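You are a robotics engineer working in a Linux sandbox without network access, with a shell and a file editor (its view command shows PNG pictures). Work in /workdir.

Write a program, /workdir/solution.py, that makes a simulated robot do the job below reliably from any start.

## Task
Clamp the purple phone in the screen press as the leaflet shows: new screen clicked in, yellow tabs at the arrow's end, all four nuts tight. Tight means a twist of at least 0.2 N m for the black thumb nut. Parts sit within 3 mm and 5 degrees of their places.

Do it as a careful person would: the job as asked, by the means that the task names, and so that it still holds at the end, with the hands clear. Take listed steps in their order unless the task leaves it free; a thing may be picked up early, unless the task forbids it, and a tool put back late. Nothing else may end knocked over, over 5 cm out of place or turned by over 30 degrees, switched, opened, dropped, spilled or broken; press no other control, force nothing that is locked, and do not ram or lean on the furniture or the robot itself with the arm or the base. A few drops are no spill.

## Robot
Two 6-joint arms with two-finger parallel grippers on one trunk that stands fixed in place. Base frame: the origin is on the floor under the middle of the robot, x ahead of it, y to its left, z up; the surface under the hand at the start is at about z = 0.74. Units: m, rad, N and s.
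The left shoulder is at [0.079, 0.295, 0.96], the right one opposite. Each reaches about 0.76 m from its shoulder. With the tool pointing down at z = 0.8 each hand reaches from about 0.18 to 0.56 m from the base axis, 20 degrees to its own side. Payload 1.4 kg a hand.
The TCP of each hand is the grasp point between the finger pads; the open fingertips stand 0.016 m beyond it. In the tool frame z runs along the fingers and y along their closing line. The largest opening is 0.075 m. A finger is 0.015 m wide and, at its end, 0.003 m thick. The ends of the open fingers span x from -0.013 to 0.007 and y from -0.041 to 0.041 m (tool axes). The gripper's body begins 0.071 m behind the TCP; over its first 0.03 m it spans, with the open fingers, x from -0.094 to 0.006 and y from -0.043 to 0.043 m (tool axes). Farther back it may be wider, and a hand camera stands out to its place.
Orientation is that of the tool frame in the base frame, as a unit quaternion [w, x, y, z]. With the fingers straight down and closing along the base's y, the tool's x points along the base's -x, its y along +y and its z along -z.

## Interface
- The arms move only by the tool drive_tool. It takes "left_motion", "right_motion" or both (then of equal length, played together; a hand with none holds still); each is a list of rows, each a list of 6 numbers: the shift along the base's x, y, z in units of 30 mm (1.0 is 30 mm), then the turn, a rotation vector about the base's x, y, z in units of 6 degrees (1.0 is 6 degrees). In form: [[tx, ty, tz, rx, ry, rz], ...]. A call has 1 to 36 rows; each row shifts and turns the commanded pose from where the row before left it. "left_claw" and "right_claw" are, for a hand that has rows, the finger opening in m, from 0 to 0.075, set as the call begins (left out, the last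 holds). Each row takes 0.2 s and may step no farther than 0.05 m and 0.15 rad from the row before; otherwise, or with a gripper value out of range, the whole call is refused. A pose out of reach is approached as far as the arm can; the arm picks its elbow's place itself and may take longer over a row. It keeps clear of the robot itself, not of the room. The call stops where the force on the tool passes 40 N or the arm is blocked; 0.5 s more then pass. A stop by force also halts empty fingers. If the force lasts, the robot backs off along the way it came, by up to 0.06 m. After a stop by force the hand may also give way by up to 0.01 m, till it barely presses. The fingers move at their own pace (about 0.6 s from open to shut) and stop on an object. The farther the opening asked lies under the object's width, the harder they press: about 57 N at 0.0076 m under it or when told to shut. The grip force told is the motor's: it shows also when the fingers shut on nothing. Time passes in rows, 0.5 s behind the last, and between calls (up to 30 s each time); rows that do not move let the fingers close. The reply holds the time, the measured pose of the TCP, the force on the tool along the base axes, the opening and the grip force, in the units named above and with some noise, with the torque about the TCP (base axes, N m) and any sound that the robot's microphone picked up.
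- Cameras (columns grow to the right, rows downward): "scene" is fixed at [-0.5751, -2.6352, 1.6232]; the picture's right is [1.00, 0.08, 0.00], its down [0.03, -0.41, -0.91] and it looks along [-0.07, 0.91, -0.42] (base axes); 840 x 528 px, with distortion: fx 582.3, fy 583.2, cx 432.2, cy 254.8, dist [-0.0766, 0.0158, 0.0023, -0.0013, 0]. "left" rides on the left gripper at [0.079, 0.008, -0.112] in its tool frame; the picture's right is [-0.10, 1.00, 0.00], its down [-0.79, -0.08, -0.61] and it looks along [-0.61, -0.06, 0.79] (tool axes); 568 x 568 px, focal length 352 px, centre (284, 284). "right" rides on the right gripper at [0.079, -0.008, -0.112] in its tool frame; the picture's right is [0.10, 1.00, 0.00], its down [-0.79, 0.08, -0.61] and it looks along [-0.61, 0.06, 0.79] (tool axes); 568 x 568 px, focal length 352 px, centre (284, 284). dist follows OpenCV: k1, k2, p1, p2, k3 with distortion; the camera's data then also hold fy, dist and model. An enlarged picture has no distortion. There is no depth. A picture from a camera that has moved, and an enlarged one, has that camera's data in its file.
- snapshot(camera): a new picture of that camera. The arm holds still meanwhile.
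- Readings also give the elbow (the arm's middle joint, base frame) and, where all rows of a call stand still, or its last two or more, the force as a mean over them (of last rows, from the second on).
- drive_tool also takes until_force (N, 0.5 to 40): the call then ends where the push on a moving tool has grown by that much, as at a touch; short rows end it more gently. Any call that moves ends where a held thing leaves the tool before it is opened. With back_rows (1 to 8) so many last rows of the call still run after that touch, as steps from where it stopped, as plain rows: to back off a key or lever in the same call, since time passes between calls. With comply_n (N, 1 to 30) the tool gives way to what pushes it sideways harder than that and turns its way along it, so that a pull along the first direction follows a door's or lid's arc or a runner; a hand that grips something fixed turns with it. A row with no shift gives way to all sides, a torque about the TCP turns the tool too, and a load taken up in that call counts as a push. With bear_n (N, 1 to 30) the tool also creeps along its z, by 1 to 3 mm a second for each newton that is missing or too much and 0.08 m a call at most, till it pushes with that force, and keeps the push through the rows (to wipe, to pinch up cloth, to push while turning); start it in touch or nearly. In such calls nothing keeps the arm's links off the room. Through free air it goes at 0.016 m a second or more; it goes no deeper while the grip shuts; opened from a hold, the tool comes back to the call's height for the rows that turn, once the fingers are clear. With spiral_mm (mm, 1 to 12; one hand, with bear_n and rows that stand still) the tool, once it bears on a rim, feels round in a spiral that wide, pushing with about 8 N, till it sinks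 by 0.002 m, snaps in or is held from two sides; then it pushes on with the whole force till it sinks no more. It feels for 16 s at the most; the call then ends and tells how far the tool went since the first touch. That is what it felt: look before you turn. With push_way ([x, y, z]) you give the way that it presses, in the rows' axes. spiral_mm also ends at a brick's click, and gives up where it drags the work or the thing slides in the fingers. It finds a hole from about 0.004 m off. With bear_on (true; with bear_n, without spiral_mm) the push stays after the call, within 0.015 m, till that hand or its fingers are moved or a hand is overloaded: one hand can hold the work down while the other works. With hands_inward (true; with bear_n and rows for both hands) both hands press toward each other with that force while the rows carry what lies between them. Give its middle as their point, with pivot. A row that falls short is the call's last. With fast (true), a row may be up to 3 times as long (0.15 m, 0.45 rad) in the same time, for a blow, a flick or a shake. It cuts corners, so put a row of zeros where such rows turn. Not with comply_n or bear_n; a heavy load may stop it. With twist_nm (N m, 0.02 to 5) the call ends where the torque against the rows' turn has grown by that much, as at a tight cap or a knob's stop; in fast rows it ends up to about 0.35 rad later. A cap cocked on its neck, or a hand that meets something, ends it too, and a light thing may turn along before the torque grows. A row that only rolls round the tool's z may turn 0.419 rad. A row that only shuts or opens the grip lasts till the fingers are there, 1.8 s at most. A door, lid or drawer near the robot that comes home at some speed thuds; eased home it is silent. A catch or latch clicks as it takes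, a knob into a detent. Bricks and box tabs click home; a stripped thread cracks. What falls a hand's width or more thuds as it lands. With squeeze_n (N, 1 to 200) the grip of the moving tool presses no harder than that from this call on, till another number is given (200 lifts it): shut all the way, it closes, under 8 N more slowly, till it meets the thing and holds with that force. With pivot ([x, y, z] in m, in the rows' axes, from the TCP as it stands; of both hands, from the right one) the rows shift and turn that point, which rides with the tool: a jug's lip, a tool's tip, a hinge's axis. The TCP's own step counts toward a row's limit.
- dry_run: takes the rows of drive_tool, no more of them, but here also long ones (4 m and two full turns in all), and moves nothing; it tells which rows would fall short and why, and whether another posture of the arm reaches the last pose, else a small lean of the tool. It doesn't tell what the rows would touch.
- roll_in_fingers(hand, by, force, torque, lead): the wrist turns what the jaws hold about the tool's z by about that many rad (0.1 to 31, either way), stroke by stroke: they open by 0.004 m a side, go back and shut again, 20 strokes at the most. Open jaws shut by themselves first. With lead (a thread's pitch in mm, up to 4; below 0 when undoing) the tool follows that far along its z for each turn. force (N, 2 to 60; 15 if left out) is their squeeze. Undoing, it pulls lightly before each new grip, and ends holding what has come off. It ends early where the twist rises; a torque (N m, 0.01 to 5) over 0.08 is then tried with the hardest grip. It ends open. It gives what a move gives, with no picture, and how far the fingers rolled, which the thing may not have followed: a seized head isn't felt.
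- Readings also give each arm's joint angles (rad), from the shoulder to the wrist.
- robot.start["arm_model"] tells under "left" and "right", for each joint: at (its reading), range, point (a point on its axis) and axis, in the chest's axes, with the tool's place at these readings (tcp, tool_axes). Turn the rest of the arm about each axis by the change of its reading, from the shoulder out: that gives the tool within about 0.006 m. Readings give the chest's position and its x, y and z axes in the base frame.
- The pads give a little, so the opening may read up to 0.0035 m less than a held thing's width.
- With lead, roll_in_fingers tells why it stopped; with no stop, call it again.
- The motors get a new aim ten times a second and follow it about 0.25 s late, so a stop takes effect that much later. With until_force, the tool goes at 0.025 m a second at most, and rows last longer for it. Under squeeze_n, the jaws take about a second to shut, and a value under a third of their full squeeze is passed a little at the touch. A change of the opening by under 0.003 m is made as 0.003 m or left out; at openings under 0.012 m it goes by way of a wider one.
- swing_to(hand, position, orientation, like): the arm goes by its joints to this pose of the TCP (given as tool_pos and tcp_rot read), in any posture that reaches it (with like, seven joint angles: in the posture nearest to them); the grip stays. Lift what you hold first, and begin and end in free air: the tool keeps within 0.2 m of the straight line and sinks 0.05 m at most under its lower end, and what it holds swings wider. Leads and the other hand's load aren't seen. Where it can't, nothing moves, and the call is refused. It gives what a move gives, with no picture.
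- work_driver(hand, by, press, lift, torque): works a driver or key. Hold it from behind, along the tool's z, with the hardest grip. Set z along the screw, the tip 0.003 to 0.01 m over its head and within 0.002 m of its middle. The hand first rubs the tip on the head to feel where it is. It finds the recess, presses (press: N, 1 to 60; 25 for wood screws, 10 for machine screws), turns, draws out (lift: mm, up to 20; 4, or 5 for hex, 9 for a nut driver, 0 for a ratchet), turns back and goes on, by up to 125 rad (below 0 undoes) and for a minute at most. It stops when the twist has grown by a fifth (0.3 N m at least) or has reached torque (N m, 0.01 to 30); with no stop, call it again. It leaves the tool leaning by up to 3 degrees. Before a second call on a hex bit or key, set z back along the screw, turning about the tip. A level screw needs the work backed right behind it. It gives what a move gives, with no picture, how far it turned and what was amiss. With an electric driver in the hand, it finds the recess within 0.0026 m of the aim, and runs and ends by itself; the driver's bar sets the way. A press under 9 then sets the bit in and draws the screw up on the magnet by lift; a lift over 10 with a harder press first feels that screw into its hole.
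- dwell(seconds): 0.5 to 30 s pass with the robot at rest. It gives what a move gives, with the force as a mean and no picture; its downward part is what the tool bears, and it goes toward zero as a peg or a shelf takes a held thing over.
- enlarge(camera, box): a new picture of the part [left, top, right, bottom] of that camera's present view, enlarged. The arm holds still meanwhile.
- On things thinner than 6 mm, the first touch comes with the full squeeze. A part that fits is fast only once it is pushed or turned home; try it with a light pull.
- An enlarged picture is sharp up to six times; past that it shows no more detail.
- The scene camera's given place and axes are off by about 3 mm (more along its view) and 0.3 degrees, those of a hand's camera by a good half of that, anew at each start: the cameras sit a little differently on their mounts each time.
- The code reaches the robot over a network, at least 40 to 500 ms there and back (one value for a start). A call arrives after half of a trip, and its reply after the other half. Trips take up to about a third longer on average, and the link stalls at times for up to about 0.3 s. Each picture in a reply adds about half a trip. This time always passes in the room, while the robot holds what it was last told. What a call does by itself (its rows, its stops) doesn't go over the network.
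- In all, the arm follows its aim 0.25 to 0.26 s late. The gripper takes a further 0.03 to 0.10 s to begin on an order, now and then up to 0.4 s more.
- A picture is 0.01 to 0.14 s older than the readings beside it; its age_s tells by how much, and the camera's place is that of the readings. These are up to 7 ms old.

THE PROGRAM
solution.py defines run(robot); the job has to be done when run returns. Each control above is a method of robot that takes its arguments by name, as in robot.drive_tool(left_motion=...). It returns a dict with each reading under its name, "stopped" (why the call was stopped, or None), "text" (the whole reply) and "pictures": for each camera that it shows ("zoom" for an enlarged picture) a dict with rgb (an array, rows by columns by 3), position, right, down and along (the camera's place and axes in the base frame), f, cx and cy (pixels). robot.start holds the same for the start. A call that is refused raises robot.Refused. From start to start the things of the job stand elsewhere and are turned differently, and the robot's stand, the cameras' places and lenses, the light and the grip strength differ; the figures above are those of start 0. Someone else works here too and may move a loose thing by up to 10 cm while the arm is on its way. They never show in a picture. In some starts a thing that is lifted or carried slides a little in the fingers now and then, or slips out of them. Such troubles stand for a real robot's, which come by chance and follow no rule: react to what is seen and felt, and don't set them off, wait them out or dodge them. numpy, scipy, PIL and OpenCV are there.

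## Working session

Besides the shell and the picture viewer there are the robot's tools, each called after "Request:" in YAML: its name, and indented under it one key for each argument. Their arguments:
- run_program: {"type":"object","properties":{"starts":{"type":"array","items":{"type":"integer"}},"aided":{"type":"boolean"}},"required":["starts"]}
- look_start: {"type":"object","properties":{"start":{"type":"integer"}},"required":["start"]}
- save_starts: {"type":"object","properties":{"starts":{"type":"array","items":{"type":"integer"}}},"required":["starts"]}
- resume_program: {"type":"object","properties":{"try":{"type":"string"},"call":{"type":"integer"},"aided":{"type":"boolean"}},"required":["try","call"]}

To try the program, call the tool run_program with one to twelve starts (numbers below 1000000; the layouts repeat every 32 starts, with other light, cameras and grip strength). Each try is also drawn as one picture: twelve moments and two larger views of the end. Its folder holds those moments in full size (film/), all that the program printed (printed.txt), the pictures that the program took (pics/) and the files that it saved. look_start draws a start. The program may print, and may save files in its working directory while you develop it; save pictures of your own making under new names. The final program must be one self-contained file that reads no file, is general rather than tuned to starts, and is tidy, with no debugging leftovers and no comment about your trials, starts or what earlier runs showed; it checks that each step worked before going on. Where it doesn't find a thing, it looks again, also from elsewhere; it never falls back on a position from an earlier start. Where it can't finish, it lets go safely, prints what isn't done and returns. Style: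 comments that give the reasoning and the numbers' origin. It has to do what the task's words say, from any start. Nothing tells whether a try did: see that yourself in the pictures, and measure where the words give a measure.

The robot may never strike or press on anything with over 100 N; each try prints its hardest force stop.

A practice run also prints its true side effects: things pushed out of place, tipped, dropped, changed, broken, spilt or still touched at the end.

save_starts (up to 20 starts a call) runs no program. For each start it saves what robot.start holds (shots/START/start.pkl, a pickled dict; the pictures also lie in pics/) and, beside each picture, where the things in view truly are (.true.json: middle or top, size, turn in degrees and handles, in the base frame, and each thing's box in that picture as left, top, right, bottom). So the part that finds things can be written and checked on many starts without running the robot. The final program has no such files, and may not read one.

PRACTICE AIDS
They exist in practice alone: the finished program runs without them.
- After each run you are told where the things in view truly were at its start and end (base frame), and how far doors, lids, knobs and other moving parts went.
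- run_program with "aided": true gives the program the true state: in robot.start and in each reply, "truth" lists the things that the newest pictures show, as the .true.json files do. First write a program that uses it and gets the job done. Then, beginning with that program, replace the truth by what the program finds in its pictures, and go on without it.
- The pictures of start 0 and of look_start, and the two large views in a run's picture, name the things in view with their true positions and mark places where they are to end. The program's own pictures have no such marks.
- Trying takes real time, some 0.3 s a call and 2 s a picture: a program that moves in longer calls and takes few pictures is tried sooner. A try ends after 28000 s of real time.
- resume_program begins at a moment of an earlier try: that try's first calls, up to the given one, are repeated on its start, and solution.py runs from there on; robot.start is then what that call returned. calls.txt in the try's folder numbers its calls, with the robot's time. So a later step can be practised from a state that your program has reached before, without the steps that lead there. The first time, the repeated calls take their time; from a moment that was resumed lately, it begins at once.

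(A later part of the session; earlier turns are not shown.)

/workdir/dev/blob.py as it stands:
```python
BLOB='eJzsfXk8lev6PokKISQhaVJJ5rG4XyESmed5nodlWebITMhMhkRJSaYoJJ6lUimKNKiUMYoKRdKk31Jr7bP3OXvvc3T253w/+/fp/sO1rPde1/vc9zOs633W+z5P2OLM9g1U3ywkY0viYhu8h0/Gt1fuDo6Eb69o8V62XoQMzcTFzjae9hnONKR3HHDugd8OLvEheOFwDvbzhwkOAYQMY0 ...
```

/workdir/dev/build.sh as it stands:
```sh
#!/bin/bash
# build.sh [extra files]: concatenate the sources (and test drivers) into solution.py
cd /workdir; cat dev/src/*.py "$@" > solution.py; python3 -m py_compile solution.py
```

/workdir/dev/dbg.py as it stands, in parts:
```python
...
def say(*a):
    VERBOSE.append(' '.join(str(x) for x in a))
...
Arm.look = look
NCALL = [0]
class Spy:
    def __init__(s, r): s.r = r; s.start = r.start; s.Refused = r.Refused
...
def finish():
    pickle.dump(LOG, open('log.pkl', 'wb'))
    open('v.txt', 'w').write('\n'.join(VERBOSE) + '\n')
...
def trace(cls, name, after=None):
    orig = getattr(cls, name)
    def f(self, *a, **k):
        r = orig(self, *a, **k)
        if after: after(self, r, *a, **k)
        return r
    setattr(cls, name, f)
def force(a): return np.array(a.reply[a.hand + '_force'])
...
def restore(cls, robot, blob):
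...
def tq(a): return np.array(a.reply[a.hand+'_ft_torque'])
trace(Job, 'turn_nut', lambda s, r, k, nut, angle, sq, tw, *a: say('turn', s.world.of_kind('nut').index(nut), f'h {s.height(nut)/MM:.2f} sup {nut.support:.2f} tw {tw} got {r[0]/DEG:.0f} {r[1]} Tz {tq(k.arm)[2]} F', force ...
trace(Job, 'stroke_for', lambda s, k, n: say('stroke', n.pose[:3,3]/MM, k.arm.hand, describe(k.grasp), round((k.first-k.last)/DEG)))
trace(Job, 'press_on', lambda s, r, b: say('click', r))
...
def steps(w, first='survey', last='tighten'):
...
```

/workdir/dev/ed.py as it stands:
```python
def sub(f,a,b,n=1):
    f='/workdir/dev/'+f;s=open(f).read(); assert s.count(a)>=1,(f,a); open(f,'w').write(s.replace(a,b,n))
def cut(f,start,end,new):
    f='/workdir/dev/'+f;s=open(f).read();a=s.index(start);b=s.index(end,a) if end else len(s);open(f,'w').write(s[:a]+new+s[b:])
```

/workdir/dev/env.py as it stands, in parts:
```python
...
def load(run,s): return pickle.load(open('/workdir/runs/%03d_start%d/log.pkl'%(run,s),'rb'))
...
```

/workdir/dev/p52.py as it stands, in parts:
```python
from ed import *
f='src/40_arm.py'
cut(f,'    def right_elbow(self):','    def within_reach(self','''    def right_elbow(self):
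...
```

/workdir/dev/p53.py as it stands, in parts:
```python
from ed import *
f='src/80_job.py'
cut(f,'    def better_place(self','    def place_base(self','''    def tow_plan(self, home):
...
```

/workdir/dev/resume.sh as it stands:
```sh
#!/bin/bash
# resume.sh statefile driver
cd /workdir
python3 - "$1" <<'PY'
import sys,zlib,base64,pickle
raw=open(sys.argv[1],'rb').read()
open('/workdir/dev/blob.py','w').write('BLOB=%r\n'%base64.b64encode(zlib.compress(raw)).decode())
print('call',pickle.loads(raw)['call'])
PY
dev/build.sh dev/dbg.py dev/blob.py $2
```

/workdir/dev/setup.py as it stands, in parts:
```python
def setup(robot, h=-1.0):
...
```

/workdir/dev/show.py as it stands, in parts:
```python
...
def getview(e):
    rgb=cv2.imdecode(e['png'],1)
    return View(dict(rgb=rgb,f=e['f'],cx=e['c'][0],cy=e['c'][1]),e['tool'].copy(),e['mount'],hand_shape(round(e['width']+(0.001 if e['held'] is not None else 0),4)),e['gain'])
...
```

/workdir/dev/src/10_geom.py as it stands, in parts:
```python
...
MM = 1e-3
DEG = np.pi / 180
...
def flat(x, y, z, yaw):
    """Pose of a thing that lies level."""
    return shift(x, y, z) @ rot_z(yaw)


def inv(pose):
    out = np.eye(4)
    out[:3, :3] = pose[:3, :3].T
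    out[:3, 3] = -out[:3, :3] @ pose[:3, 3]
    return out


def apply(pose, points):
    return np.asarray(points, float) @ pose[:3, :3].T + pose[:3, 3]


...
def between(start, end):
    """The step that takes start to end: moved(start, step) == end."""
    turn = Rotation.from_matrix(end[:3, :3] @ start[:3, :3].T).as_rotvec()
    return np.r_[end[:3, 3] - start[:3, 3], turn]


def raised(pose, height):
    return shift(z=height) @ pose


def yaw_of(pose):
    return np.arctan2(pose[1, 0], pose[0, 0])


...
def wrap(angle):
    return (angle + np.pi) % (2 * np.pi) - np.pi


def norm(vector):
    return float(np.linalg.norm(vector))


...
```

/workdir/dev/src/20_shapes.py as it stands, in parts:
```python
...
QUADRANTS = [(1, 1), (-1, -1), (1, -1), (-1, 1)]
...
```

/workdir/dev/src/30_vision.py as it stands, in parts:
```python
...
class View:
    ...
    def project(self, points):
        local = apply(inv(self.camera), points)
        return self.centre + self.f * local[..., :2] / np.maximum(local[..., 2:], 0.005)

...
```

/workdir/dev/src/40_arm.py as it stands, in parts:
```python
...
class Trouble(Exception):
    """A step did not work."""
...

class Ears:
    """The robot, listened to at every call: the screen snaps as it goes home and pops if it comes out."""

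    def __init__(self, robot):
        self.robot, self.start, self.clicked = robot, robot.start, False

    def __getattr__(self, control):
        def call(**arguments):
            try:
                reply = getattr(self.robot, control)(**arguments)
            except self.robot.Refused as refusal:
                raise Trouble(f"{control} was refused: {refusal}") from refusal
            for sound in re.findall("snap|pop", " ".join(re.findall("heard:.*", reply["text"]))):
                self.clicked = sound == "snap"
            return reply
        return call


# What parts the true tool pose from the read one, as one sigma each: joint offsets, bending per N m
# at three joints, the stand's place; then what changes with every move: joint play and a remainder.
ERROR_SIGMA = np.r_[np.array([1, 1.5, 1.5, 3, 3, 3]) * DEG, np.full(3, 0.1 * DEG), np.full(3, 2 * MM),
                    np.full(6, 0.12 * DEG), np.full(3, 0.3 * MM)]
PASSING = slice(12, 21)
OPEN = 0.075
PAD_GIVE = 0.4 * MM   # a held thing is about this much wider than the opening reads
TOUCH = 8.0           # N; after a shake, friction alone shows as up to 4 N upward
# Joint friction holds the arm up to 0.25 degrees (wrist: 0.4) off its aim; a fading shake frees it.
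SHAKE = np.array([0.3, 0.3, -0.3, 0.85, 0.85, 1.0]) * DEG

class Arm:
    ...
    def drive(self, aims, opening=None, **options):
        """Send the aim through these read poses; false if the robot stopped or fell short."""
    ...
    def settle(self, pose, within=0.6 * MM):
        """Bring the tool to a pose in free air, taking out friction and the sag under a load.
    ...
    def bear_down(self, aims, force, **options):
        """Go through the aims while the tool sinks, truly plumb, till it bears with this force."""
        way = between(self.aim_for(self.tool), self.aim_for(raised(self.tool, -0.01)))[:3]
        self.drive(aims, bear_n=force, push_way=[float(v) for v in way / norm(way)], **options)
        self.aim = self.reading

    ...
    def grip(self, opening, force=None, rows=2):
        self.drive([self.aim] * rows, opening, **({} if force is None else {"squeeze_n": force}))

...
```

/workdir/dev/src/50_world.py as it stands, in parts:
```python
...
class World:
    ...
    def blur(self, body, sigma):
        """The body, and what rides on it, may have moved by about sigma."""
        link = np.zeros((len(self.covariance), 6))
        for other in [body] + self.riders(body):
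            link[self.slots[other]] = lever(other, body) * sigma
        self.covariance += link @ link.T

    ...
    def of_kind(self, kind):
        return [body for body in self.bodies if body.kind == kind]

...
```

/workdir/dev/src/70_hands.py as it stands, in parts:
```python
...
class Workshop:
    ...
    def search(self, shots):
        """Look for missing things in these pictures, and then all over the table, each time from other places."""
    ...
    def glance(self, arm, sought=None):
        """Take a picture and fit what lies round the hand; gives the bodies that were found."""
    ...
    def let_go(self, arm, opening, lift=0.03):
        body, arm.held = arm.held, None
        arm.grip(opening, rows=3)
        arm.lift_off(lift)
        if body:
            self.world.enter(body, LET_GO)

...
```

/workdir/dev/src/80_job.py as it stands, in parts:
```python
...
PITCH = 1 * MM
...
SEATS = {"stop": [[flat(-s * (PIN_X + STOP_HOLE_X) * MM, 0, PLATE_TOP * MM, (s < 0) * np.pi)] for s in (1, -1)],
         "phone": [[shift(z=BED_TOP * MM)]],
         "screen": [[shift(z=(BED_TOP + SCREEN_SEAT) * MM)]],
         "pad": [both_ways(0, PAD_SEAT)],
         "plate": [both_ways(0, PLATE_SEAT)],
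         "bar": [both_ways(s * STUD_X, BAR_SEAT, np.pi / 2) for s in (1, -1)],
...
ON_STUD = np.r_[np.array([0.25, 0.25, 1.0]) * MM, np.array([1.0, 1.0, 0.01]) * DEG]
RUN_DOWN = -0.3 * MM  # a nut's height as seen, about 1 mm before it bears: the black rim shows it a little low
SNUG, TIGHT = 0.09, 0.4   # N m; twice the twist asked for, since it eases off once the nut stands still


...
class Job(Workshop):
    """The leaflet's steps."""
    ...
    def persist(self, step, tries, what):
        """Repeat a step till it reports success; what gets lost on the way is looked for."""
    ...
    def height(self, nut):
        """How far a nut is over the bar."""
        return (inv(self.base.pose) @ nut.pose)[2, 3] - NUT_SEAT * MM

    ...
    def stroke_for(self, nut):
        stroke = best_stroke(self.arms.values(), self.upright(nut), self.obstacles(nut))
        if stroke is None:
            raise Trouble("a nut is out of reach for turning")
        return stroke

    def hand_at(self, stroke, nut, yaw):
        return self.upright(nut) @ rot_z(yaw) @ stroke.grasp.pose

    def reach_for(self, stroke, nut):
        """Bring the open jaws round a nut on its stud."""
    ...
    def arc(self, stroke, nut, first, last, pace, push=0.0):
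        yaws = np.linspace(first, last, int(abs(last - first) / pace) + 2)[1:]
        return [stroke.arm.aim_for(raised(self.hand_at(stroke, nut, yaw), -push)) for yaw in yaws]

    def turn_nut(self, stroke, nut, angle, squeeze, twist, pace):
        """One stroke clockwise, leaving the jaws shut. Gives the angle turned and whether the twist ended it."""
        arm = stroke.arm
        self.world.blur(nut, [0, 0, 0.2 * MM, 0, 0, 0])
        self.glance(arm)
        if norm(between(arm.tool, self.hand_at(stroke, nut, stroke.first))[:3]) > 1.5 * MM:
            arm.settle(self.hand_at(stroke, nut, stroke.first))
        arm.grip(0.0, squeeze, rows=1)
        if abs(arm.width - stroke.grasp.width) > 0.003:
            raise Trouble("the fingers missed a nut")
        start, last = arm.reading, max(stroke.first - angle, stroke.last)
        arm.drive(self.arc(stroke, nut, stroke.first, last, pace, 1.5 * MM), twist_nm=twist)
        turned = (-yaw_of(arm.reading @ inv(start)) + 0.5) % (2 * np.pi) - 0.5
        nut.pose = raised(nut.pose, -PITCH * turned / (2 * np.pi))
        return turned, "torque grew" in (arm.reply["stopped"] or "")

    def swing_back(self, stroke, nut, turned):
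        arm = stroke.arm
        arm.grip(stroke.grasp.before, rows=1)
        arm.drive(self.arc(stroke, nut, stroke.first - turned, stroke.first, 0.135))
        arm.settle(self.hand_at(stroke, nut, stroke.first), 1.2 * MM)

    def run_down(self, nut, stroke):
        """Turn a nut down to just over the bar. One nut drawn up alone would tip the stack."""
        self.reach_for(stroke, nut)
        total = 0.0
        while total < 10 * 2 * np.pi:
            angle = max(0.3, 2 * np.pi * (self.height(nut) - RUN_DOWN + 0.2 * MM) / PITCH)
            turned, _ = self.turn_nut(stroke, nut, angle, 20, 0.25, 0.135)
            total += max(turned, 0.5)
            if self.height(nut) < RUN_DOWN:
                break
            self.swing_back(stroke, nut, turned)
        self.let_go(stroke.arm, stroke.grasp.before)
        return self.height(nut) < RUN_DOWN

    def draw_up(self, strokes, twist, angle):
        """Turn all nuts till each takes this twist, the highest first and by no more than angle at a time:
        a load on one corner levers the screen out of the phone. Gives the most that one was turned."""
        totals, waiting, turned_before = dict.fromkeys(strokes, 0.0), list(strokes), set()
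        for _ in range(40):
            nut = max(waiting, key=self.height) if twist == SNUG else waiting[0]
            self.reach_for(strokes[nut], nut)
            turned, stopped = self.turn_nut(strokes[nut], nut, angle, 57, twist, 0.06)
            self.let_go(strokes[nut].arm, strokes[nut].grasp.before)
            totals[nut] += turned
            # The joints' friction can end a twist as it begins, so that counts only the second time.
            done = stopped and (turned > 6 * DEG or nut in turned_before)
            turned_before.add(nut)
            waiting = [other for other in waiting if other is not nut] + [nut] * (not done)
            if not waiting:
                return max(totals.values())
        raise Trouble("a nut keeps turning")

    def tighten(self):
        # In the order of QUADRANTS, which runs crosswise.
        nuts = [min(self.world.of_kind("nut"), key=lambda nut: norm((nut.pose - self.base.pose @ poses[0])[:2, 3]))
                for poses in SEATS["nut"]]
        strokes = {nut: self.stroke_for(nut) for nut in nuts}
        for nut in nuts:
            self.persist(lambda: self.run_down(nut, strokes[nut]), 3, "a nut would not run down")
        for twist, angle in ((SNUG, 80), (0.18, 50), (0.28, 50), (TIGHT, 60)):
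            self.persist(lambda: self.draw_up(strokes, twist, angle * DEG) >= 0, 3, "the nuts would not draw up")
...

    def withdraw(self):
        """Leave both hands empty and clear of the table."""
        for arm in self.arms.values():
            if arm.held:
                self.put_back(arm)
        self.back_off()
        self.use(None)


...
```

View /workdir/dev/v.png

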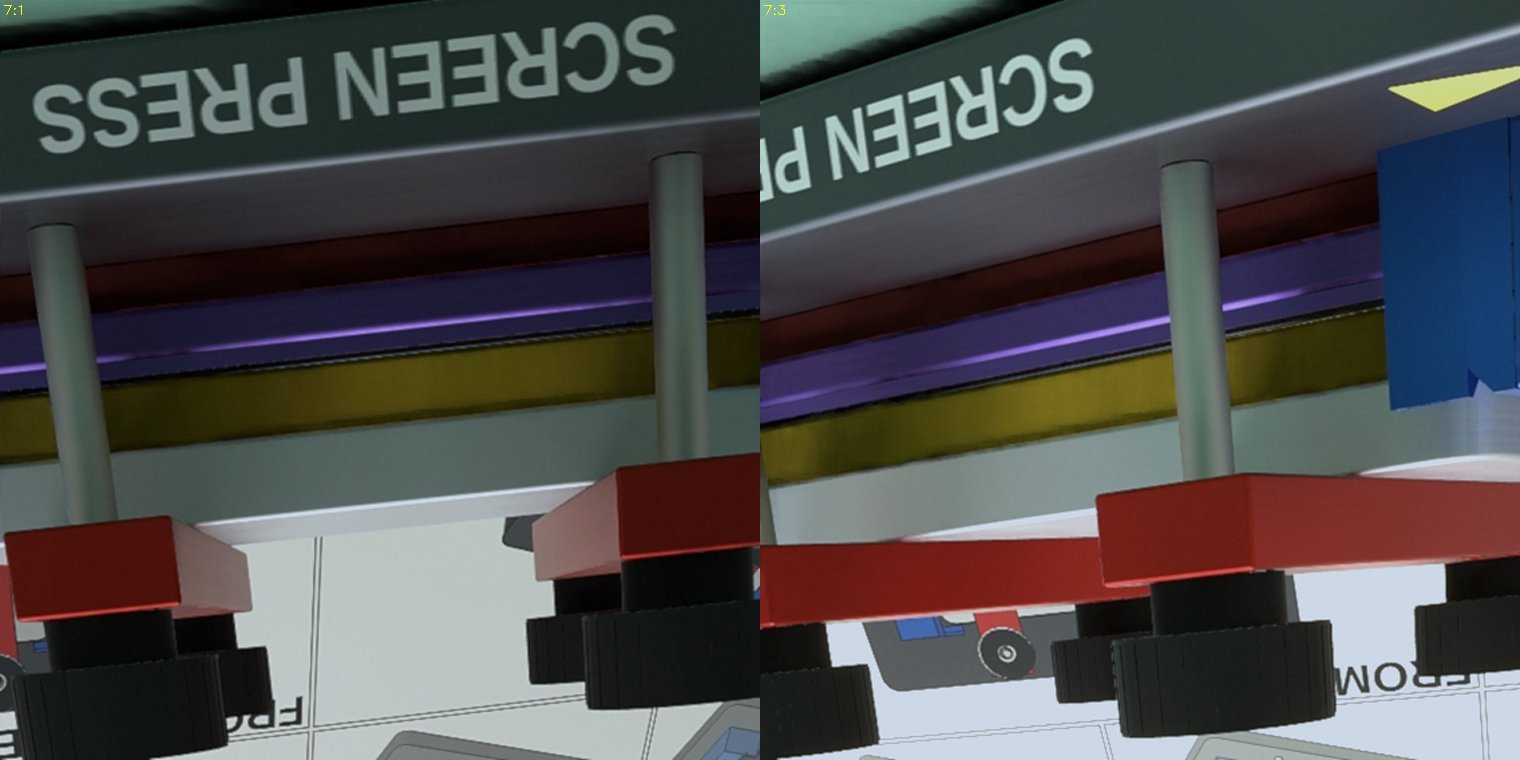

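```bash
cd /workdir/dev; cat show.py | head -60; cat > t45.py <<'EOF'
from show import *
ims=[]
for a in sys.argv[1:]:
    r,s,i=map(int,a.split(':'))
    L=load(r,s); e=L[i]; v=getview(e)
    base=[p for k,p in e['bodies'] if k=='base'][0]
    cam=apply(inv(base),(e['tool']@e['mount'])[:3,3]); side=np.sign(cam[1])
    X,Z=np.meshgrid(np.linspace(-62,62,1240),np.linspace(52,18,680))
    P=apply(base,np.stack([X,np.full_like(X,side*28.5),Z],-1)*MM)
    uv=v.project(P).astype(np.float32)
    im=cv2.remap(np.clip(v.rgb*1.6,0,255).astype(np.uint8),uv[...,0],uv[...,1],cv2.INTER_CUBIC)
    for z in (22,30,30.5,38.5,48.5):
        row=int((52-z)*20); im[row,::12]=(0,255,0)
    ims.append(im[200:640])
cv2.imwrite('v.png',np.vstack(ims)[...,::-1])
EOF
python3 t45.py 60:7:1 60:7:3
```

```text
# show.py run start cols size ids...   (id 'a-b' range; prefix c: crop centre)
from env import *
import os
def getview(e):
    rgb=cv2.imdecode(e['png'],1)
    return View(dict(rgb=rgb,f=e['f'],cx=e['c'][0],cy=e['c'][1]),e['tool'].copy(),e['mount'],hand_shape(round(e['width']+(0.001 if e['held'] is not None else 0),4)),e['gain'])
def getbodies(e): return [Body(k,p.copy()) for k,p in e['bodies']]
if __name__=='__main__':
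    L=load(int(sys.argv[1]),int(sys.argv[2]));ids=[]
    for a in sys.argv[5:]:
        if '-' in a[1:]: x,y=a.split('-');ids+=range(int(x),int(y)+1)
        else: ids.append(int(a))
    ims=[]
    for i in ids:
        v=getview(L[i]);B=[] if os.environ.get('RAW') else getbodies(L[i]);im=draw(v,B,k=1)
        if os.environ.get('CROP'): x0,y0,x1,y1=map(int,os.environ['CROP'].split(','));im=draw(v,B,k=2)[2*y0:2*y1,2*x0:2*x1]
        ims.append(im)
    montage(ims,int(sys.argv[3]),int(sys.argv[4]),[f"{i} {L[i]['tag'][:22]}" for i in ids])
```

View /workdir/dev/v.png

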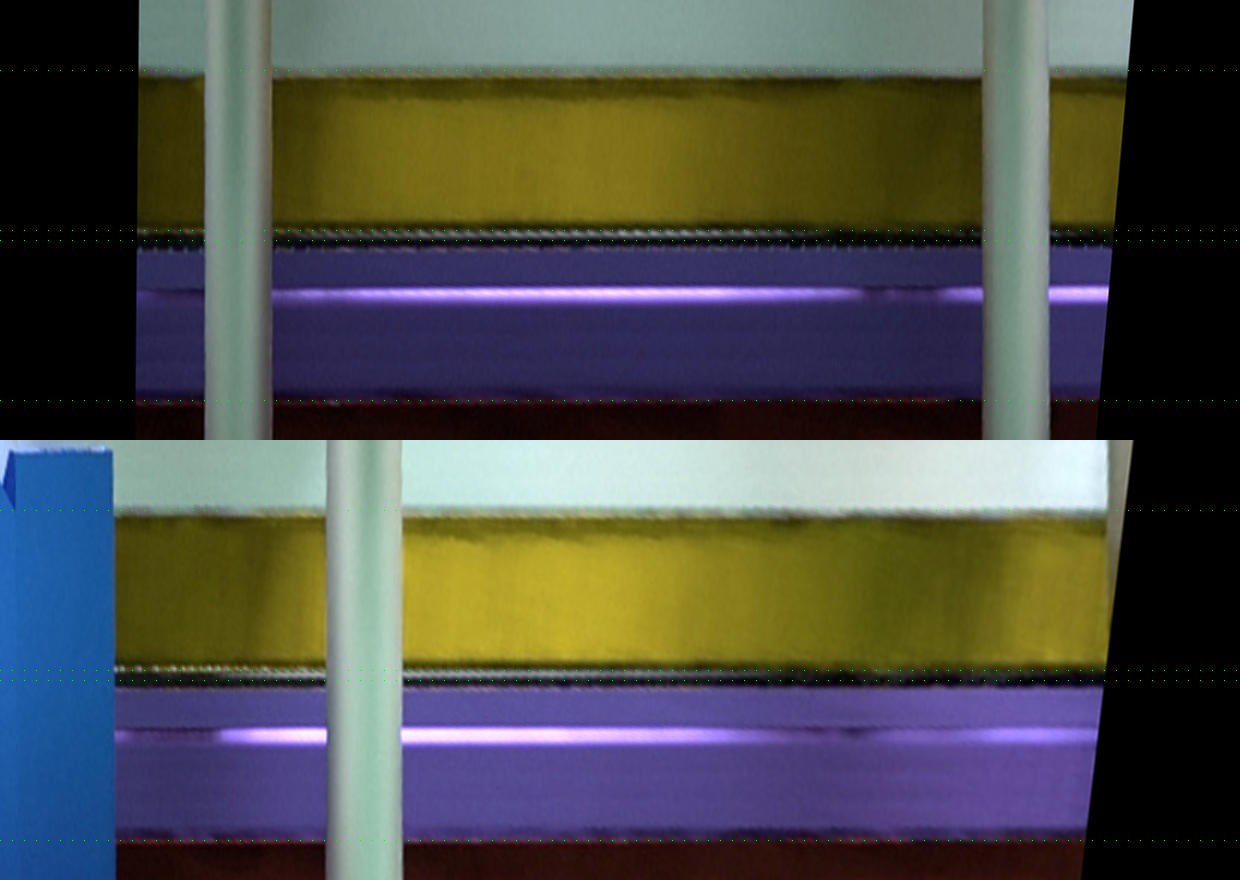

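```bash
cd /workdir; cat >> dev/setup.py <<'EOF'

def true_nuts(w, r):
    out = []
    base = [t for t in r.get('truth', []) if 'press base' in t['name']]
    if base: true_nuts.base = flat(*base[0]['centre'], base[0]['yaw'] * DEG)
    for i, j in QUADRANTS:
        p = apply(true_nuts.base, [i * .036, j * .046, 0])
        t = [t for t in r.get('truth', []) if 'nut' in t['name'] and norm(np.array(t['centre'][:2]) - p[:2]) < 0.01]
        out.append(int(t[0]['yaw']) if t else None)
    return out
def state(w):
    for k in range(4):
        r = w.robot.dwell(seconds=0.5)
        if 'heard' not in r['text']: break
    return 'IN' if w.robot.clicked else 'OUT'
def twist(w, stroke, nut, angle, limit=0.6, squeeze=57):
    """angle > 0 tightens"""
    import copy
    k = copy.copy(stroke); arm = k.arm
    mid = (k.first + k.last) / 2
    k.first, k.last = mid + angle * DEG / 2, mid - angle * DEG / 2
    w.reach_for(k, nut); w.glance(arm)
    before = true_nuts(w, w.robot.robot.r.snapshot(camera='scene'))
    arm.grip(0.0, squeeze, rows=1)
    s = arm.reading
    arm.drive(w.arc(k, nut, k.first, k.last, 0.06, 1.5 * MM), twist_nm=limit)
    got = -yaw_of(arm.reading @ inv(s)) / DEG; stop = bool(arm.reply['stopped']); T = tq(arm)[2]
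    w.let_go(arm, k.grasp.before)
    st = state(w)
    after = true_nuts(w, w.robot.robot.r.snapshot(camera='scene'))
    say('TWIST', angle, 'limit', limit, 'got', round(got), stop, 'Tz', T, before, '->', after, st)
EOF
cat > dev/d13.py <<'EOF'
def run(robot):
    w, nuts = setup(robot); w.robot.clicked = False
    try:
        arm = w.arms['left']
        strokes = {n: w.stroke_for(n) for n in nuts}
        for i, a in [(1, -30), (3, -30), (0, -30), (2, -30)] * 3 + [(0, -60), (2, -60)] * 2 + [(1, -60), (3, -60)]:
            say('NUT', i); twist(w, strokes[nuts[i]], nuts[i], a, 1.0)
    except Exception:
        say(traceback.format_exc())
    finish()
EOF
dev/resume.sh runs/055_start7/nut.state "dev/setup.py dev/d13.py"
```

```text
call 495
```

Request:
resume_program:
  try: "055_start7"
  call: 2044
  aided: true

```text
start 7: the program ran to its end; ended at 5943 s after 257 calls; force stops 0; side effects: none; picture: runs/061_start7/film.png
truly, at the start (base frame, m): screen press base middle [0.563, 0.097, 0.775], turned -77.0 degrees; purple phone middle [0.405, 0.348, 0.756], turned -69.0 degrees; yellow cushion pad middle [0.573, 0.413, 0.756], turned -69.0 degrees; pressure plate middle [0.593, -0.18, 0.757], turned -90.0 degrees; blue end stop middle [0.414, 0.12, 0.753], turned 48.0 degrees; red clamp bar middle [0.518, -0.18, 0.757], turned -90.0 degrees; blue end stop middle [0.386, 0.012, 0.753], turned -14.0 degrees; red clamp bar middle [0.463, -0.18, 0.757], turned -90.0 degrees; new black screen middle [0.489, 0.38, 0.753], turned -69.0 degrees; black thumb nut middle [0.32, -0.1, 0.748], turned -151.0 degrees; black thumb nut middle [0.331, -0.157, 0.748], turned 20.0 degrees; black thumb nut middle [0.332, -0.218, 0.748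], turned -26.0 degrees; black thumb nut middle [0.522, -0.317, 0.748], turned 151.0 degrees; clamp rest middle [0.503, -0.18, 0.746], turned -90.0 degrees; phone rest middle [0.489, 0.38, 0.746], turned -69.0 degrees
truly, at the end (base frame, m): screen press base middle [0.563, 0.097, 0.775], turned -77.0 degrees; purple phone middle [0.564, 0.097, 0.766], turned -77.0 degrees; pressure plate middle [0.563, 0.098, 0.783], turned -78.0 degrees; blue end stop middle [0.548, 0.164, 0.769], turned 103.0 degrees; red clamp bar middle [0.57, 0.062, 0.793], turned -167.0 degrees; blue end stop middle [0.578, 0.03, 0.769], turned -78.0 degrees; red clamp bar middle [0.555, 0.132, 0.793], turned 13.0 degrees; black thumb nut middle [0.615, 0.072, 0.807], turned -161.0 degrees; black thumb nut middle [0.599, 0.142, 0.807], turned -13.0 degrees; black thumb nut middle [0.526, 0.051, 0.807], turned 104.0 degrees; black thumb nut middle [0.51, 0.122, 0.807], turned 147.0 degrees; leaflet middle [0.807, 0.113, 0.873], turned -95.0 degrees; phone rest middle [0.489, 0.38, 0.746], turned -69.0 degrees; clamp rest middle [0.503, -0.18, 0.746], turned -90.0 degrees; screw stand middle [0.588, -0.64, 0.746], turned -90.0 degrees
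```

```bash
cd /workdir; cat > dev/tw.sh <<'EOF'
#!/bin/bash
grep -E "^NUT|^TWIST|heard|Error|^==" /workdir/runs/$1/v.txt | sed -E "s/.*heard: (.).*/\1/; s/limit //" | tr '\n' ' ' | sed 's/NUT /\n/g; s/TWIST //g'; echo
EOF
chmod +x dev/tw.sh; dev/tw.sh 061_start7
```

```text
1 -30 1.0 got -28 False Tz -0.34 [-23, 67, None, -127] -> [-22, 69, None, -127] OUT 
3 -30 1.0 got -28 False Tz -0.33 [-22, 69, -114, -127] -> [-21, 69, -113, -124] OUT 
0 -30 1.0 got -29 False Tz -0.2 [-21, 69, -113, -124] -> [8, 69, -112, -124] OUT 
2 s p -30 1.0 got -29 False Tz -0.25 [8, 69, -112, -124] -> [10, 69, -86, -124] OUT 
1 -30 1.0 got -28 False Tz -0.3 [10, 69, None, -124] -> [12, 71, None, -124] OUT 
3 s p -30 1.0 got -28 False Tz -0.58 [12, 71, -85, -124] -> [14, 71, -84, -110] OUT 
0 -30 1.0 got -30 False Tz -0.14 [16, 74, -82, -106] -> [46, 75, -81, -104] OUT 
2 -30 1.0 got -29 False Tz -0.1 [46, 75, -81, -104] -> [47, 79, -50, -100] OUT 
1 -30 1.0 got -26 False Tz -0.56 [47, 79, None, -100] -> [48, 84, None, -95] OUT 
3 -30 1.0 got -29 False Tz -0.15 [48, 84, -49, -95] -> [50, 90, -48, -74] OUT 
0 -30 1.0 got -29 False Tz -0.08 [51, 99, -47, -68] -> [80, 110, -46, -63] OUT 
2 -30 1.0 got -30 False Tz -0.06 [80, 110, -46, -63] -> [80, 114, -17, -66] OUT 
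0 -60 1.0 got -59 False Tz -0.11 [80, None, -17, -68] -> [139, None, -16, -68] OUT 
2 -60 1.0 got -59 False Tz -0.05 [139, 116, -16, None] -> [139, 117, 44, None] OUT 
0 -60 1.0 got -59 False Tz -0.06 [139, None, 44, -68] -> [-161, None, 44, -68] OUT 
2 s p -60 1.0 got -59 False Tz -0.06 [-161, 117, 44, None] -> [-161, 117, 104, None] OUT 
1 -60 1.0 got -56 False Tz -0.58 [None, 117, 104, -68] -> [None, 136, 104, -67] OUT 
3 -60 1.0 got -59 False Tz -0.08 [-161, 136, 104, -67] -> [-161, 147, 104, -13] OUT 
```

```bash
cd /workdir/dev; cp -r src src_bak6; cat ed.py; cat > p54.py <<'EOF'
from ed import *
f='src/40_arm.py'
cut(f,'class Ears:','# What parts the true tool','''class Ears:
    """The robot, listened to at every call: the screen snaps as it goes home and pops if it comes out.
    A reply tells one such sound only, and a picture's reply none, so each is followed by a listen for the next."""

    def __init__(self, robot):
        self.robot, self.start, self.clicked = robot, robot.start, False

    def heard(self, reply):
        sound = re.search("heard:.*(snap|pop)", reply["text"])
        if sound:
            self.clicked = sound[1] == "snap"
        return sound

    def __getattr__(self, control):
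        def call(**arguments):
            try:
                reply = last = getattr(self.robot, control)(**arguments)
            except self.robot.Refused as refusal:
                raise Trouble(f"{control} was refused: {refusal}") from refusal
            for _ in range(6):
                if not self.heard(last):
                    break
                last = self.robot.dwell(seconds=0.5)
            return reply
        return call


''')
f='src/80_job.py'
sub(f,'''RUN_DOWN = -0.3 * MM  # a nut's height as seen, about 1 mm before it bears: the black rim shows it a little low
SNUG, TIGHT = 0.09, 0.4   # N m; twice the twist asked for, since it eases off once the nut stands still
''','''RUN_DOWN = 2080 * DEG   # the nuts bear after six turns; this leaves them 0.2 mm over the bars
IN_STEP = 30 * DEG      # 0.08 mm at a time; 0.25 mm between two nuts tips the stack and levers the screen out
TIGHT = 0.4             # N m; twice the twist asked for, since it eases off once the nut stands still
''')
cut(f,'    def turn_nut(','    def swing_back(','''    def turn_nut(self, stroke, nut, angle, squeeze, twist, pace):
        """One stroke clockwise, leaving the jaws shut. Gives the angle turned and whether the twist ended it."""
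        arm = stroke.arm
        self.world.blur(nut, [0, 0, 0.2 * MM, 0, 0, 0])
        self.glance(arm)
        if norm(between(arm.tool, self.hand_at(stroke, nut, stroke.first))[:3]) > 1.5 * MM:
            arm.settle(self.hand_at(stroke, nut, stroke.first))
        arm.grip(0.0, squeeze, rows=1)
        if abs(arm.width - stroke.grasp.width) > 0.003:
            raise Trouble("the fingers missed a nut")
        last = max(stroke.first - angle, stroke.last)
        if self.turns[nut] < 60 * DEG:
            # Till its thread has caught, a nut has to be kept down, or the hand's unsteadiness lifts it off.
            arm.bear_down([arm.aim] * 4, 3)
            start, sunk = arm.tool, (self.hand_at(stroke, nut, stroke.first) - arm.tool)[2, 3]
            arm.bear_down(self.arc(stroke, nut, stroke.first, last, pace, sunk), 3, twist_nm=twist)
        else:
            start = arm.tool
            arm.drive(self.arc(stroke, nut, stroke.first, last, pace, 1.5 * MM), twist_nm=twist)
        turned = (-yaw_of(arm.tool @ inv(start)) + 0.5) % (2 * np.pi) - 0.5
        self.turns[nut] += turned
        nut.pose = raised(nut.pose, -PITCH * turned / (2 * np.pi))
        return turned, "torque grew" in (arm.reply["stopped"] or "")

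''')
cut(f,'    def run_down(','    def withdraw(','''    def run_down(self, nut, stroke):
        """Turn a nut down to just over the bar. One nut drawn up alone would tip the stack."""
        self.reach_for(stroke, nut)
        for _ in range(40):
            turned, _ = self.turn_nut(stroke, nut, RUN_DOWN - self.turns[nut], 20, 0.25, 0.135)
            if self.turns[nut] > RUN_DOWN - 10 * DEG:
                break
            self.swing_back(stroke, nut, turned)
        self.let_go(stroke.arm, stroke.grasp.before)
        return self.turns[nut] > RUN_DOWN - 10 * DEG

    def draw_up(self, strokes):
        """Turn all nuts in step, the one with the fewest turns first, till each takes the twist.
        Gives the most that one was turned."""
        before, waiting = dict(self.turns), list(strokes)
        for _ in range(80):
            nut = min(waiting, key=self.turns.get)
            self.reach_for(strokes[nut], nut)
            _, stopped = self.turn_nut(strokes[nut], nut, IN_STEP, 57, TIGHT, 0.06)
            self.let_go(strokes[nut].arm, strokes[nut].grasp.before)
            if stopped:
                waiting.remove(nut)
            if not waiting:
                return max(self.turns[nut] - before[nut] for nut in strokes)
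        raise Trouble("a nut keeps turning")

    def tighten(self):
        # In the order of QUADRANTS, which runs crosswise.
        nuts = [min(self.world.of_kind("nut"), key=lambda nut: norm((nut.pose - self.base.pose @ poses[0])[:2, 3]))
                for poses in SEATS["nut"]]
        strokes = {nut: self.stroke_for(nut) for nut in nuts}
        self.turns = dict.fromkeys(nuts, 0.0)
        for nut in nuts:
            self.persist(lambda: self.run_down(nut, strokes[nut]), 3, "a nut would not run down")
        # Each nut eases its neighbours, so they are gone over till none gives more than the hand's spring.
        self.persist(lambda: self.draw_up(strokes) < 25 * DEG, 4, "the nuts keep giving")
        if not self.robot.clicked:
            raise Trouble("the screen has popped out")

''')
f='dbg.py'
sub(f,"            return out\n","            if out.get('truth') and 'pictures' in out: TRUTH[:] = out['truth']\n            return out\n")
sub(f,"NCALL = [0]\n","NCALL = [0]; TRUTH = []; YAW0 = {}\n")
cut(f,"trace(Job, 'turn_nut'","trace(Job, 'stroke_for'",'''_turn = Job.turn_nut
def turn_nut(s, k, nut, angle, sq, tw, *a):
    before = s.turns[nut]
    r = _turn(s, k, nut, angle, sq, tw, *a)
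    i = list(s.turns).index(nut); err = ''
    for t in TRUTH:
        if 'press base' in t['name']: YAW0['base'] = flat(*t['centre'], t['yaw'] * DEG)
    if 'base' in YAW0:
        p = apply(YAW0['base'], [QUADRANTS[i][0] * .036, QUADRANTS[i][1] * .046, 0])
        for t in TRUTH:
            if 'nut' in t['name'] and norm(np.array(t['centre'][:2]) - p[:2]) < 0.01:
                YAW0.setdefault(i, t['yaw'] * DEG + before); err = round(wrap(YAW0[i] - t['yaw'] * DEG - before) / DEG)
    say('turn', i, f'h {s.height(nut)/MM:.2f} sup {nut.support:.2f} tw {tw} got {r[0]/DEG:.0f} {r[1]} Tz {tq(k.arm)[2]} count {s.turns[nut]/DEG:.0f} err {err} F', force(k.arm))
    return r
Job.turn_nut = turn_nut
''')
EOF
python3 p54.py; cat > turns.sh <<'EOF'
#!/bin/bash
# turns.sh dir: the drawing-up strokes
python3 - /workdir/runs/$1/v.txt <<'PY'
import sys,re
o='';down={};up=False
for l in open(sys.argv[1]):
    if l.startswith('stroke'): o+=re.sub(r' +',' ',re.sub(r'yaw \S+ |lean.*\] |^.*?\] ','',l.strip()))+'; '
    m=re.match(r'turn (\d) h (\S+) sup \S+ tw (\S+) got (\S+) (\w+) Tz (\S+) count (\S+) err (\S*) F',l)
    if m:
        if m[3]=='0.25' and not up: down.setdefault(m[1],[]).append(m); continue
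        if not up:
            for n,v in down.items(): o+=f'\n down{n}: h {v[0][2]}..{v[-1][2]} count {v[-1][7]} stops {sum(x[5]=="True" for x in v)} err '+','.join(x[8] for x in v)
            o+='\n'
        up=True; o+=f'{m[1]}:{m[7]}{"!" if m[5]=="True" else ""}({m[6]}{","+m[8] if m[8] else ""}) '
    elif 'heard' in l and down: o+=''.join(x[0].upper() for x in re.findall('pop|snap|crack|thud',l))+' '
    elif (l.startswith('trouble') or l.startswith('click') or l.startswith('== [DF]')) and down: o+=l.strip()+' '
print(o, '' if up else {n:len(v) for n,v in down.items()})
PY
EOF
cat d12.py; ./resume.sh runs/055_start7/nut.state dev/d12.py
```

```text
def sub(f,a,b,n=1):
    f='/workdir/dev/'+f;s=open(f).read(); assert s.count(a)>=1,(f,a); open(f,'w').write(s.replace(a,b,n))
def cut(f,start,end,new):
    f='/workdir/dev/'+f;s=open(f).read();a=s.index(start);b=s.index(end,a) if end else len(s);open(f,'w').write(s[:a]+new+s[b:])
def run(robot):
    steps(restore(Job, Ears(Spy(robot)), BLOB), first='screen', last='click')
call 495
```

```bash
cd /workdir/dev; cat > from.sh <<'EOF'
#!/bin/bash
# from.sh try statename first last: build a resume driver
cd /workdir; echo "def run(robot):
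    steps(restore(Job, Ears(Spy(robot)), BLOB), first='$3', last='$4')" > dev/d12.py
dev/resume.sh runs/$1/$2.state dev/d12.py
EOF
chmod +x from.sh; ./from.sh 055_start7 nut tighten tighten
```

```text
call 495
```

Request:
resume_program:
  try: "055_start7"
  call: 495
  aided: true

```text
start 7: the program ran to its end; ended at 4178 s after 1057 calls; force stops 0; side effects: none; picture: runs/062_start7/film.png
truly, at the start (base frame, m): screen press base middle [0.563, 0.097, 0.775], turned -77.0 degrees; purple phone middle [0.405, 0.348, 0.756], turned -69.0 degrees; yellow cushion pad middle [0.573, 0.413, 0.756], turned -69.0 degrees; pressure plate middle [0.593, -0.18, 0.757], turned -90.0 degrees; blue end stop middle [0.414, 0.12, 0.753], turned 48.0 degrees; red clamp bar middle [0.518, -0.18, 0.757], turned -90.0 degrees; blue end stop middle [0.386, 0.012, 0.753], turned -14.0 degrees; red clamp bar middle [0.463, -0.18, 0.757], turned -90.0 degrees; new black screen middle [0.489, 0.38, 0.753], turned -69.0 degrees; black thumb nut middle [0.32, -0.1, 0.748], turned -151.0 degrees; black thumb nut middle [0.331, -0.157, 0.748], turned 20.0 degrees; black thumb nut middle [0.332, -0.218, 0.748], turned -26.0 degrees; black thumb nut middle [0.522, -0.317, 0.748], turned 151.0 degrees; clamp rest middle [0.503, -0.18, 0.746], turned -90.0 degrees; phone rest middle [0.489, 0.38, 0.746], turned -69.0 degrees
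truly, at the end (base frame, m): screen press base middle [0.563, 0.097, 0.775], turned -77.0 degrees; purple phone middle [0.564, 0.097, 0.766], turned -77.0 degrees; yellow cushion pad middle [0.565, 0.098, 0.774], turned -77.0 degrees; pressure plate middle [0.564, 0.098, 0.783], turned -78.0 degrees; blue end stop middle [0.548, 0.164, 0.769], turned 103.0 degrees; red clamp bar middle [0.571, 0.062, 0.793], turned -167.0 degrees; blue end stop middle [0.579, 0.03, 0.769], turned -78.0 degrees; red clamp bar middle [0.555, 0.132, 0.793], turned 12.0 degrees; new black screen middle [0.564, 0.097, 0.769], turned -77.0 degrees; black thumb nut middle [0.616, 0.072, 0.807], turned -112.0 degrees; black thumb nut middle [0.6, 0.142, 0.807], turned -173.0 degrees; black thumb nut middle [0.526, 0.052, 0.806], turned 148.0 degrees; black thumb nut middle [0.51, 0.122, 0.806], turned 46.0 degrees; phone rest middle [0.489, 0.38, 0.746], turned -69.0 degrees; clamp rest middle [0.503, -0.18, 0.746], turned -90.0 degrees; screw stand middle [0.588, -0.64, 0.746], turned -90.0 degrees
```

```bash
cd /workdir; dev/turns.sh 062_start7
```

```text
left pitch 45 110; left pitch 10 200; left pitch 35 160; left pitch 50 140; 
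 down0: h 4.94..-0.76 count 2080 stops 1 err 0,0,0,-1,-1,-1,-2,-2,-2,-2,-2,-3,-4,-2,-2,-2,-53,-1,-2,-66
 down1: h 4.94..-0.51 count 2079 stops 0 err 0,1,-1,-1,0,-1,0,0,-3,-2,-116
 down2: h 4.97..-0.40 count 2075 stops 0 err 0,-1,1,1,-1,1,1,-1,-1,0,-2,-1,5
 down3: h 4.97..-0.75 count 2080 stops 0 err 0,-1,0,0,0,1,0,0,0,0,1,2,3,2,-15
2:2105(0.06,-126) 1:2109(0.07,-173) 0:2109(0.08,-82) 3:2109(0.09,-108) 2:2134(0.08,-127) 3:2138(0.1,-107) 1:2139(0.06,-174) 0:2139(0.09,-82) 2:2163(0.11,-127) 3:2168(0.05,-107) 0:2168(0.07,-84) 1:2168(0.08,-176) 2:2192(0.03,-127) 3:2197(0.11,-107) 1:2197(0.04,-176) 0:2197(0.25,-86) 2:2221(0.35,-132) 0:2225(0.35,-89) 3:2210!(-0.17,-123) 1:2225(0.33,-179) 2:2249(0.31,-134) 1:2253(0.27,-180) 0:2254(0.35,-91) 2:2276(0.31,-134) 1:2280(0.43,179) 0:2265!(-0.04,-109) 2:2305(0.35,-133) 1:2298!(-0.04,169) 2:2320!(0.1,-146) 3:2238(0.26,-114) 3:2240!(-0.02,-139) 0:2271!(-0.24,-120) 1:2310!(-0.08,153) 2:2327!(-0.1,-162) 3:2242!(-0.25,-140) 0:2279!(-0.06,-126) 1:2328!(-0.09,146) 2:2334!(-0.14,-169)  
```

```bash
cd /workdir; grep -E "^turn (0|1) " runs/062_start7/v.txt | sed -n '1,2p;14,22p;29,33p' | cut -c1-120; grep -n "^turn 0" runs/062_start7/v.txt | sed -n '15,17p' | cut -d: -f1 | tr '\n' ' '; awk '/^turn 0/{n++} n>=15 && n<18' runs/062_start7/v.txt | cut -c1-150 | grep -v tool
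```

```text
turn 0 h 4.94 sup 0.95 tw 0.25 got 110 False Tz 0.08 count 110 err 0 F [-9.3  0.9  3.8]
turn 0 h 4.65 sup 0.91 tw 0.25 got 110 False Tz 0.1 count 220 err 0 F [-12.7   1.9  -0.5]
turn 0 h 0.80 sup 0.95 tw 0.25 got 110 False Tz 0.05 count 1537 err -2 F [-9.6  2.9  2.5]
turn 0 h 0.48 sup 0.95 tw 0.25 got 110 False Tz 0.12 count 1647 err -2 F [-10.3   1.5  -1.1]
turn 0 h 0.17 sup 0.93 tw 0.25 got 110 False Tz 0.06 count 1757 err -2 F [-10.9   1.8  -0.4]
turn 0 h -0.01 sup 0.93 tw 0.25 got 58 True Tz -0.07 count 1815 err -53 F [ 3.1 -0.1  2.1]
turn 0 h -0.31 sup 0.93 tw 0.25 got 110 False Tz 0.1 count 1925 err -1 F [-12.    1.1   0.1]
turn 0 h -0.65 sup 0.97 tw 0.25 got 110 False Tz 0.08 count 2035 err -2 F [-9.8 -0.3 -0.2]
turn 0 h -0.76 sup 0.97 tw 0.25 got 45 False Tz 0.07 count 2080 err -66 F [ 5.1 -3.9 -0.7]
turn 1 h 4.94 sup 0.89 tw 0.25 got 199 False Tz 0.1 count 199 err 0 F [-7.4  3.2  3.8]
turn 1 h 4.37 sup 0.89 tw 0.25 got 199 False Tz 0.06 count 399 err 1 F [-9.3  2.4 -0.3]
turn 1 h 0.29 sup 0.87 tw 0.25 got 199 False Tz 0.07 count 1793 err -3 F [ 7.  -2.5  2.6]
turn 1 h -0.27 sup 0.83 tw 0.25 got 199 False Tz 0.07 count 1993 err -2 F [ 2.  -1.2  0. ]
turn 1 h -0.51 sup 0.80 tw 0.25 got 87 False Tz 0.08 count 2079 err -116 F [ 7.1 -2.7  4.3]
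turn 1 h -0.41 sup 0.85 tw 0.4 got 30 False Tz 0.07 count 2109 err -173 F [-7.1  2.7  1.1]
turn 0 h -0.82 sup 0.94 tw 0.4 got 30 False Tz 0.08 count 2109 err -82 F [ 3.3 -3.8  3.1]
102 108 115 turn 0 h 0.48 sup 0.95 tw 0.25 got 110 False Tz 0.12 count 1647 err -2 F [-10.3   1.5  -1.1]
  grip left 0.039 -> 0.0392 0.0 F [ 6.3 -0.5  0.4]
  settle left [-0.7 -0.  -0.5 -0.1  0.2 -0. ] F [ 1.3 -0.2  0. ]
  [pic 16 call 625 t 1615 glance<glance]
  grip left 0.0 -> 0.0246 18.8 F [ 0.5 -0.4 -0.2]
turn 0 h 0.17 sup 0.93 tw 0.25 got 110 False Tz 0.06 count 1757 err -2 F [-10.9   1.8  -0.4]
  grip left 0.039 -> 0.0387 0.1 F [ 1.2  0.  -0.1]
  settle left [ 0.2  0.4 -0.4  0.  -0.   0.1] F [-3.9  3.3 -1. ]
  [pic 17 call 631 t 1631 glance<glance]
  grip left 0.0 -> 0.0253 19.2 F [ 0.5 -0.9  0.1]
turn 0 h -0.01 sup 0.93 tw 0.25 got 58 True Tz -0.07 count 1815 err -53 F [ 3.1 -0.1  2.1]
  grip left 0.039 -> 0.0392 0.0 F [ 1.7 -0.5  0.6]
  settle left [ 0.2  0.2  1.4 -0.   0.  -0.1] F [ 3.2 -1.5  0.2]
  [pic 18 call 640 t 1655 glance<glance]
  grip left 0.0 -> 0.0253 18.1 F [-0.8  0.4  0.5]
```

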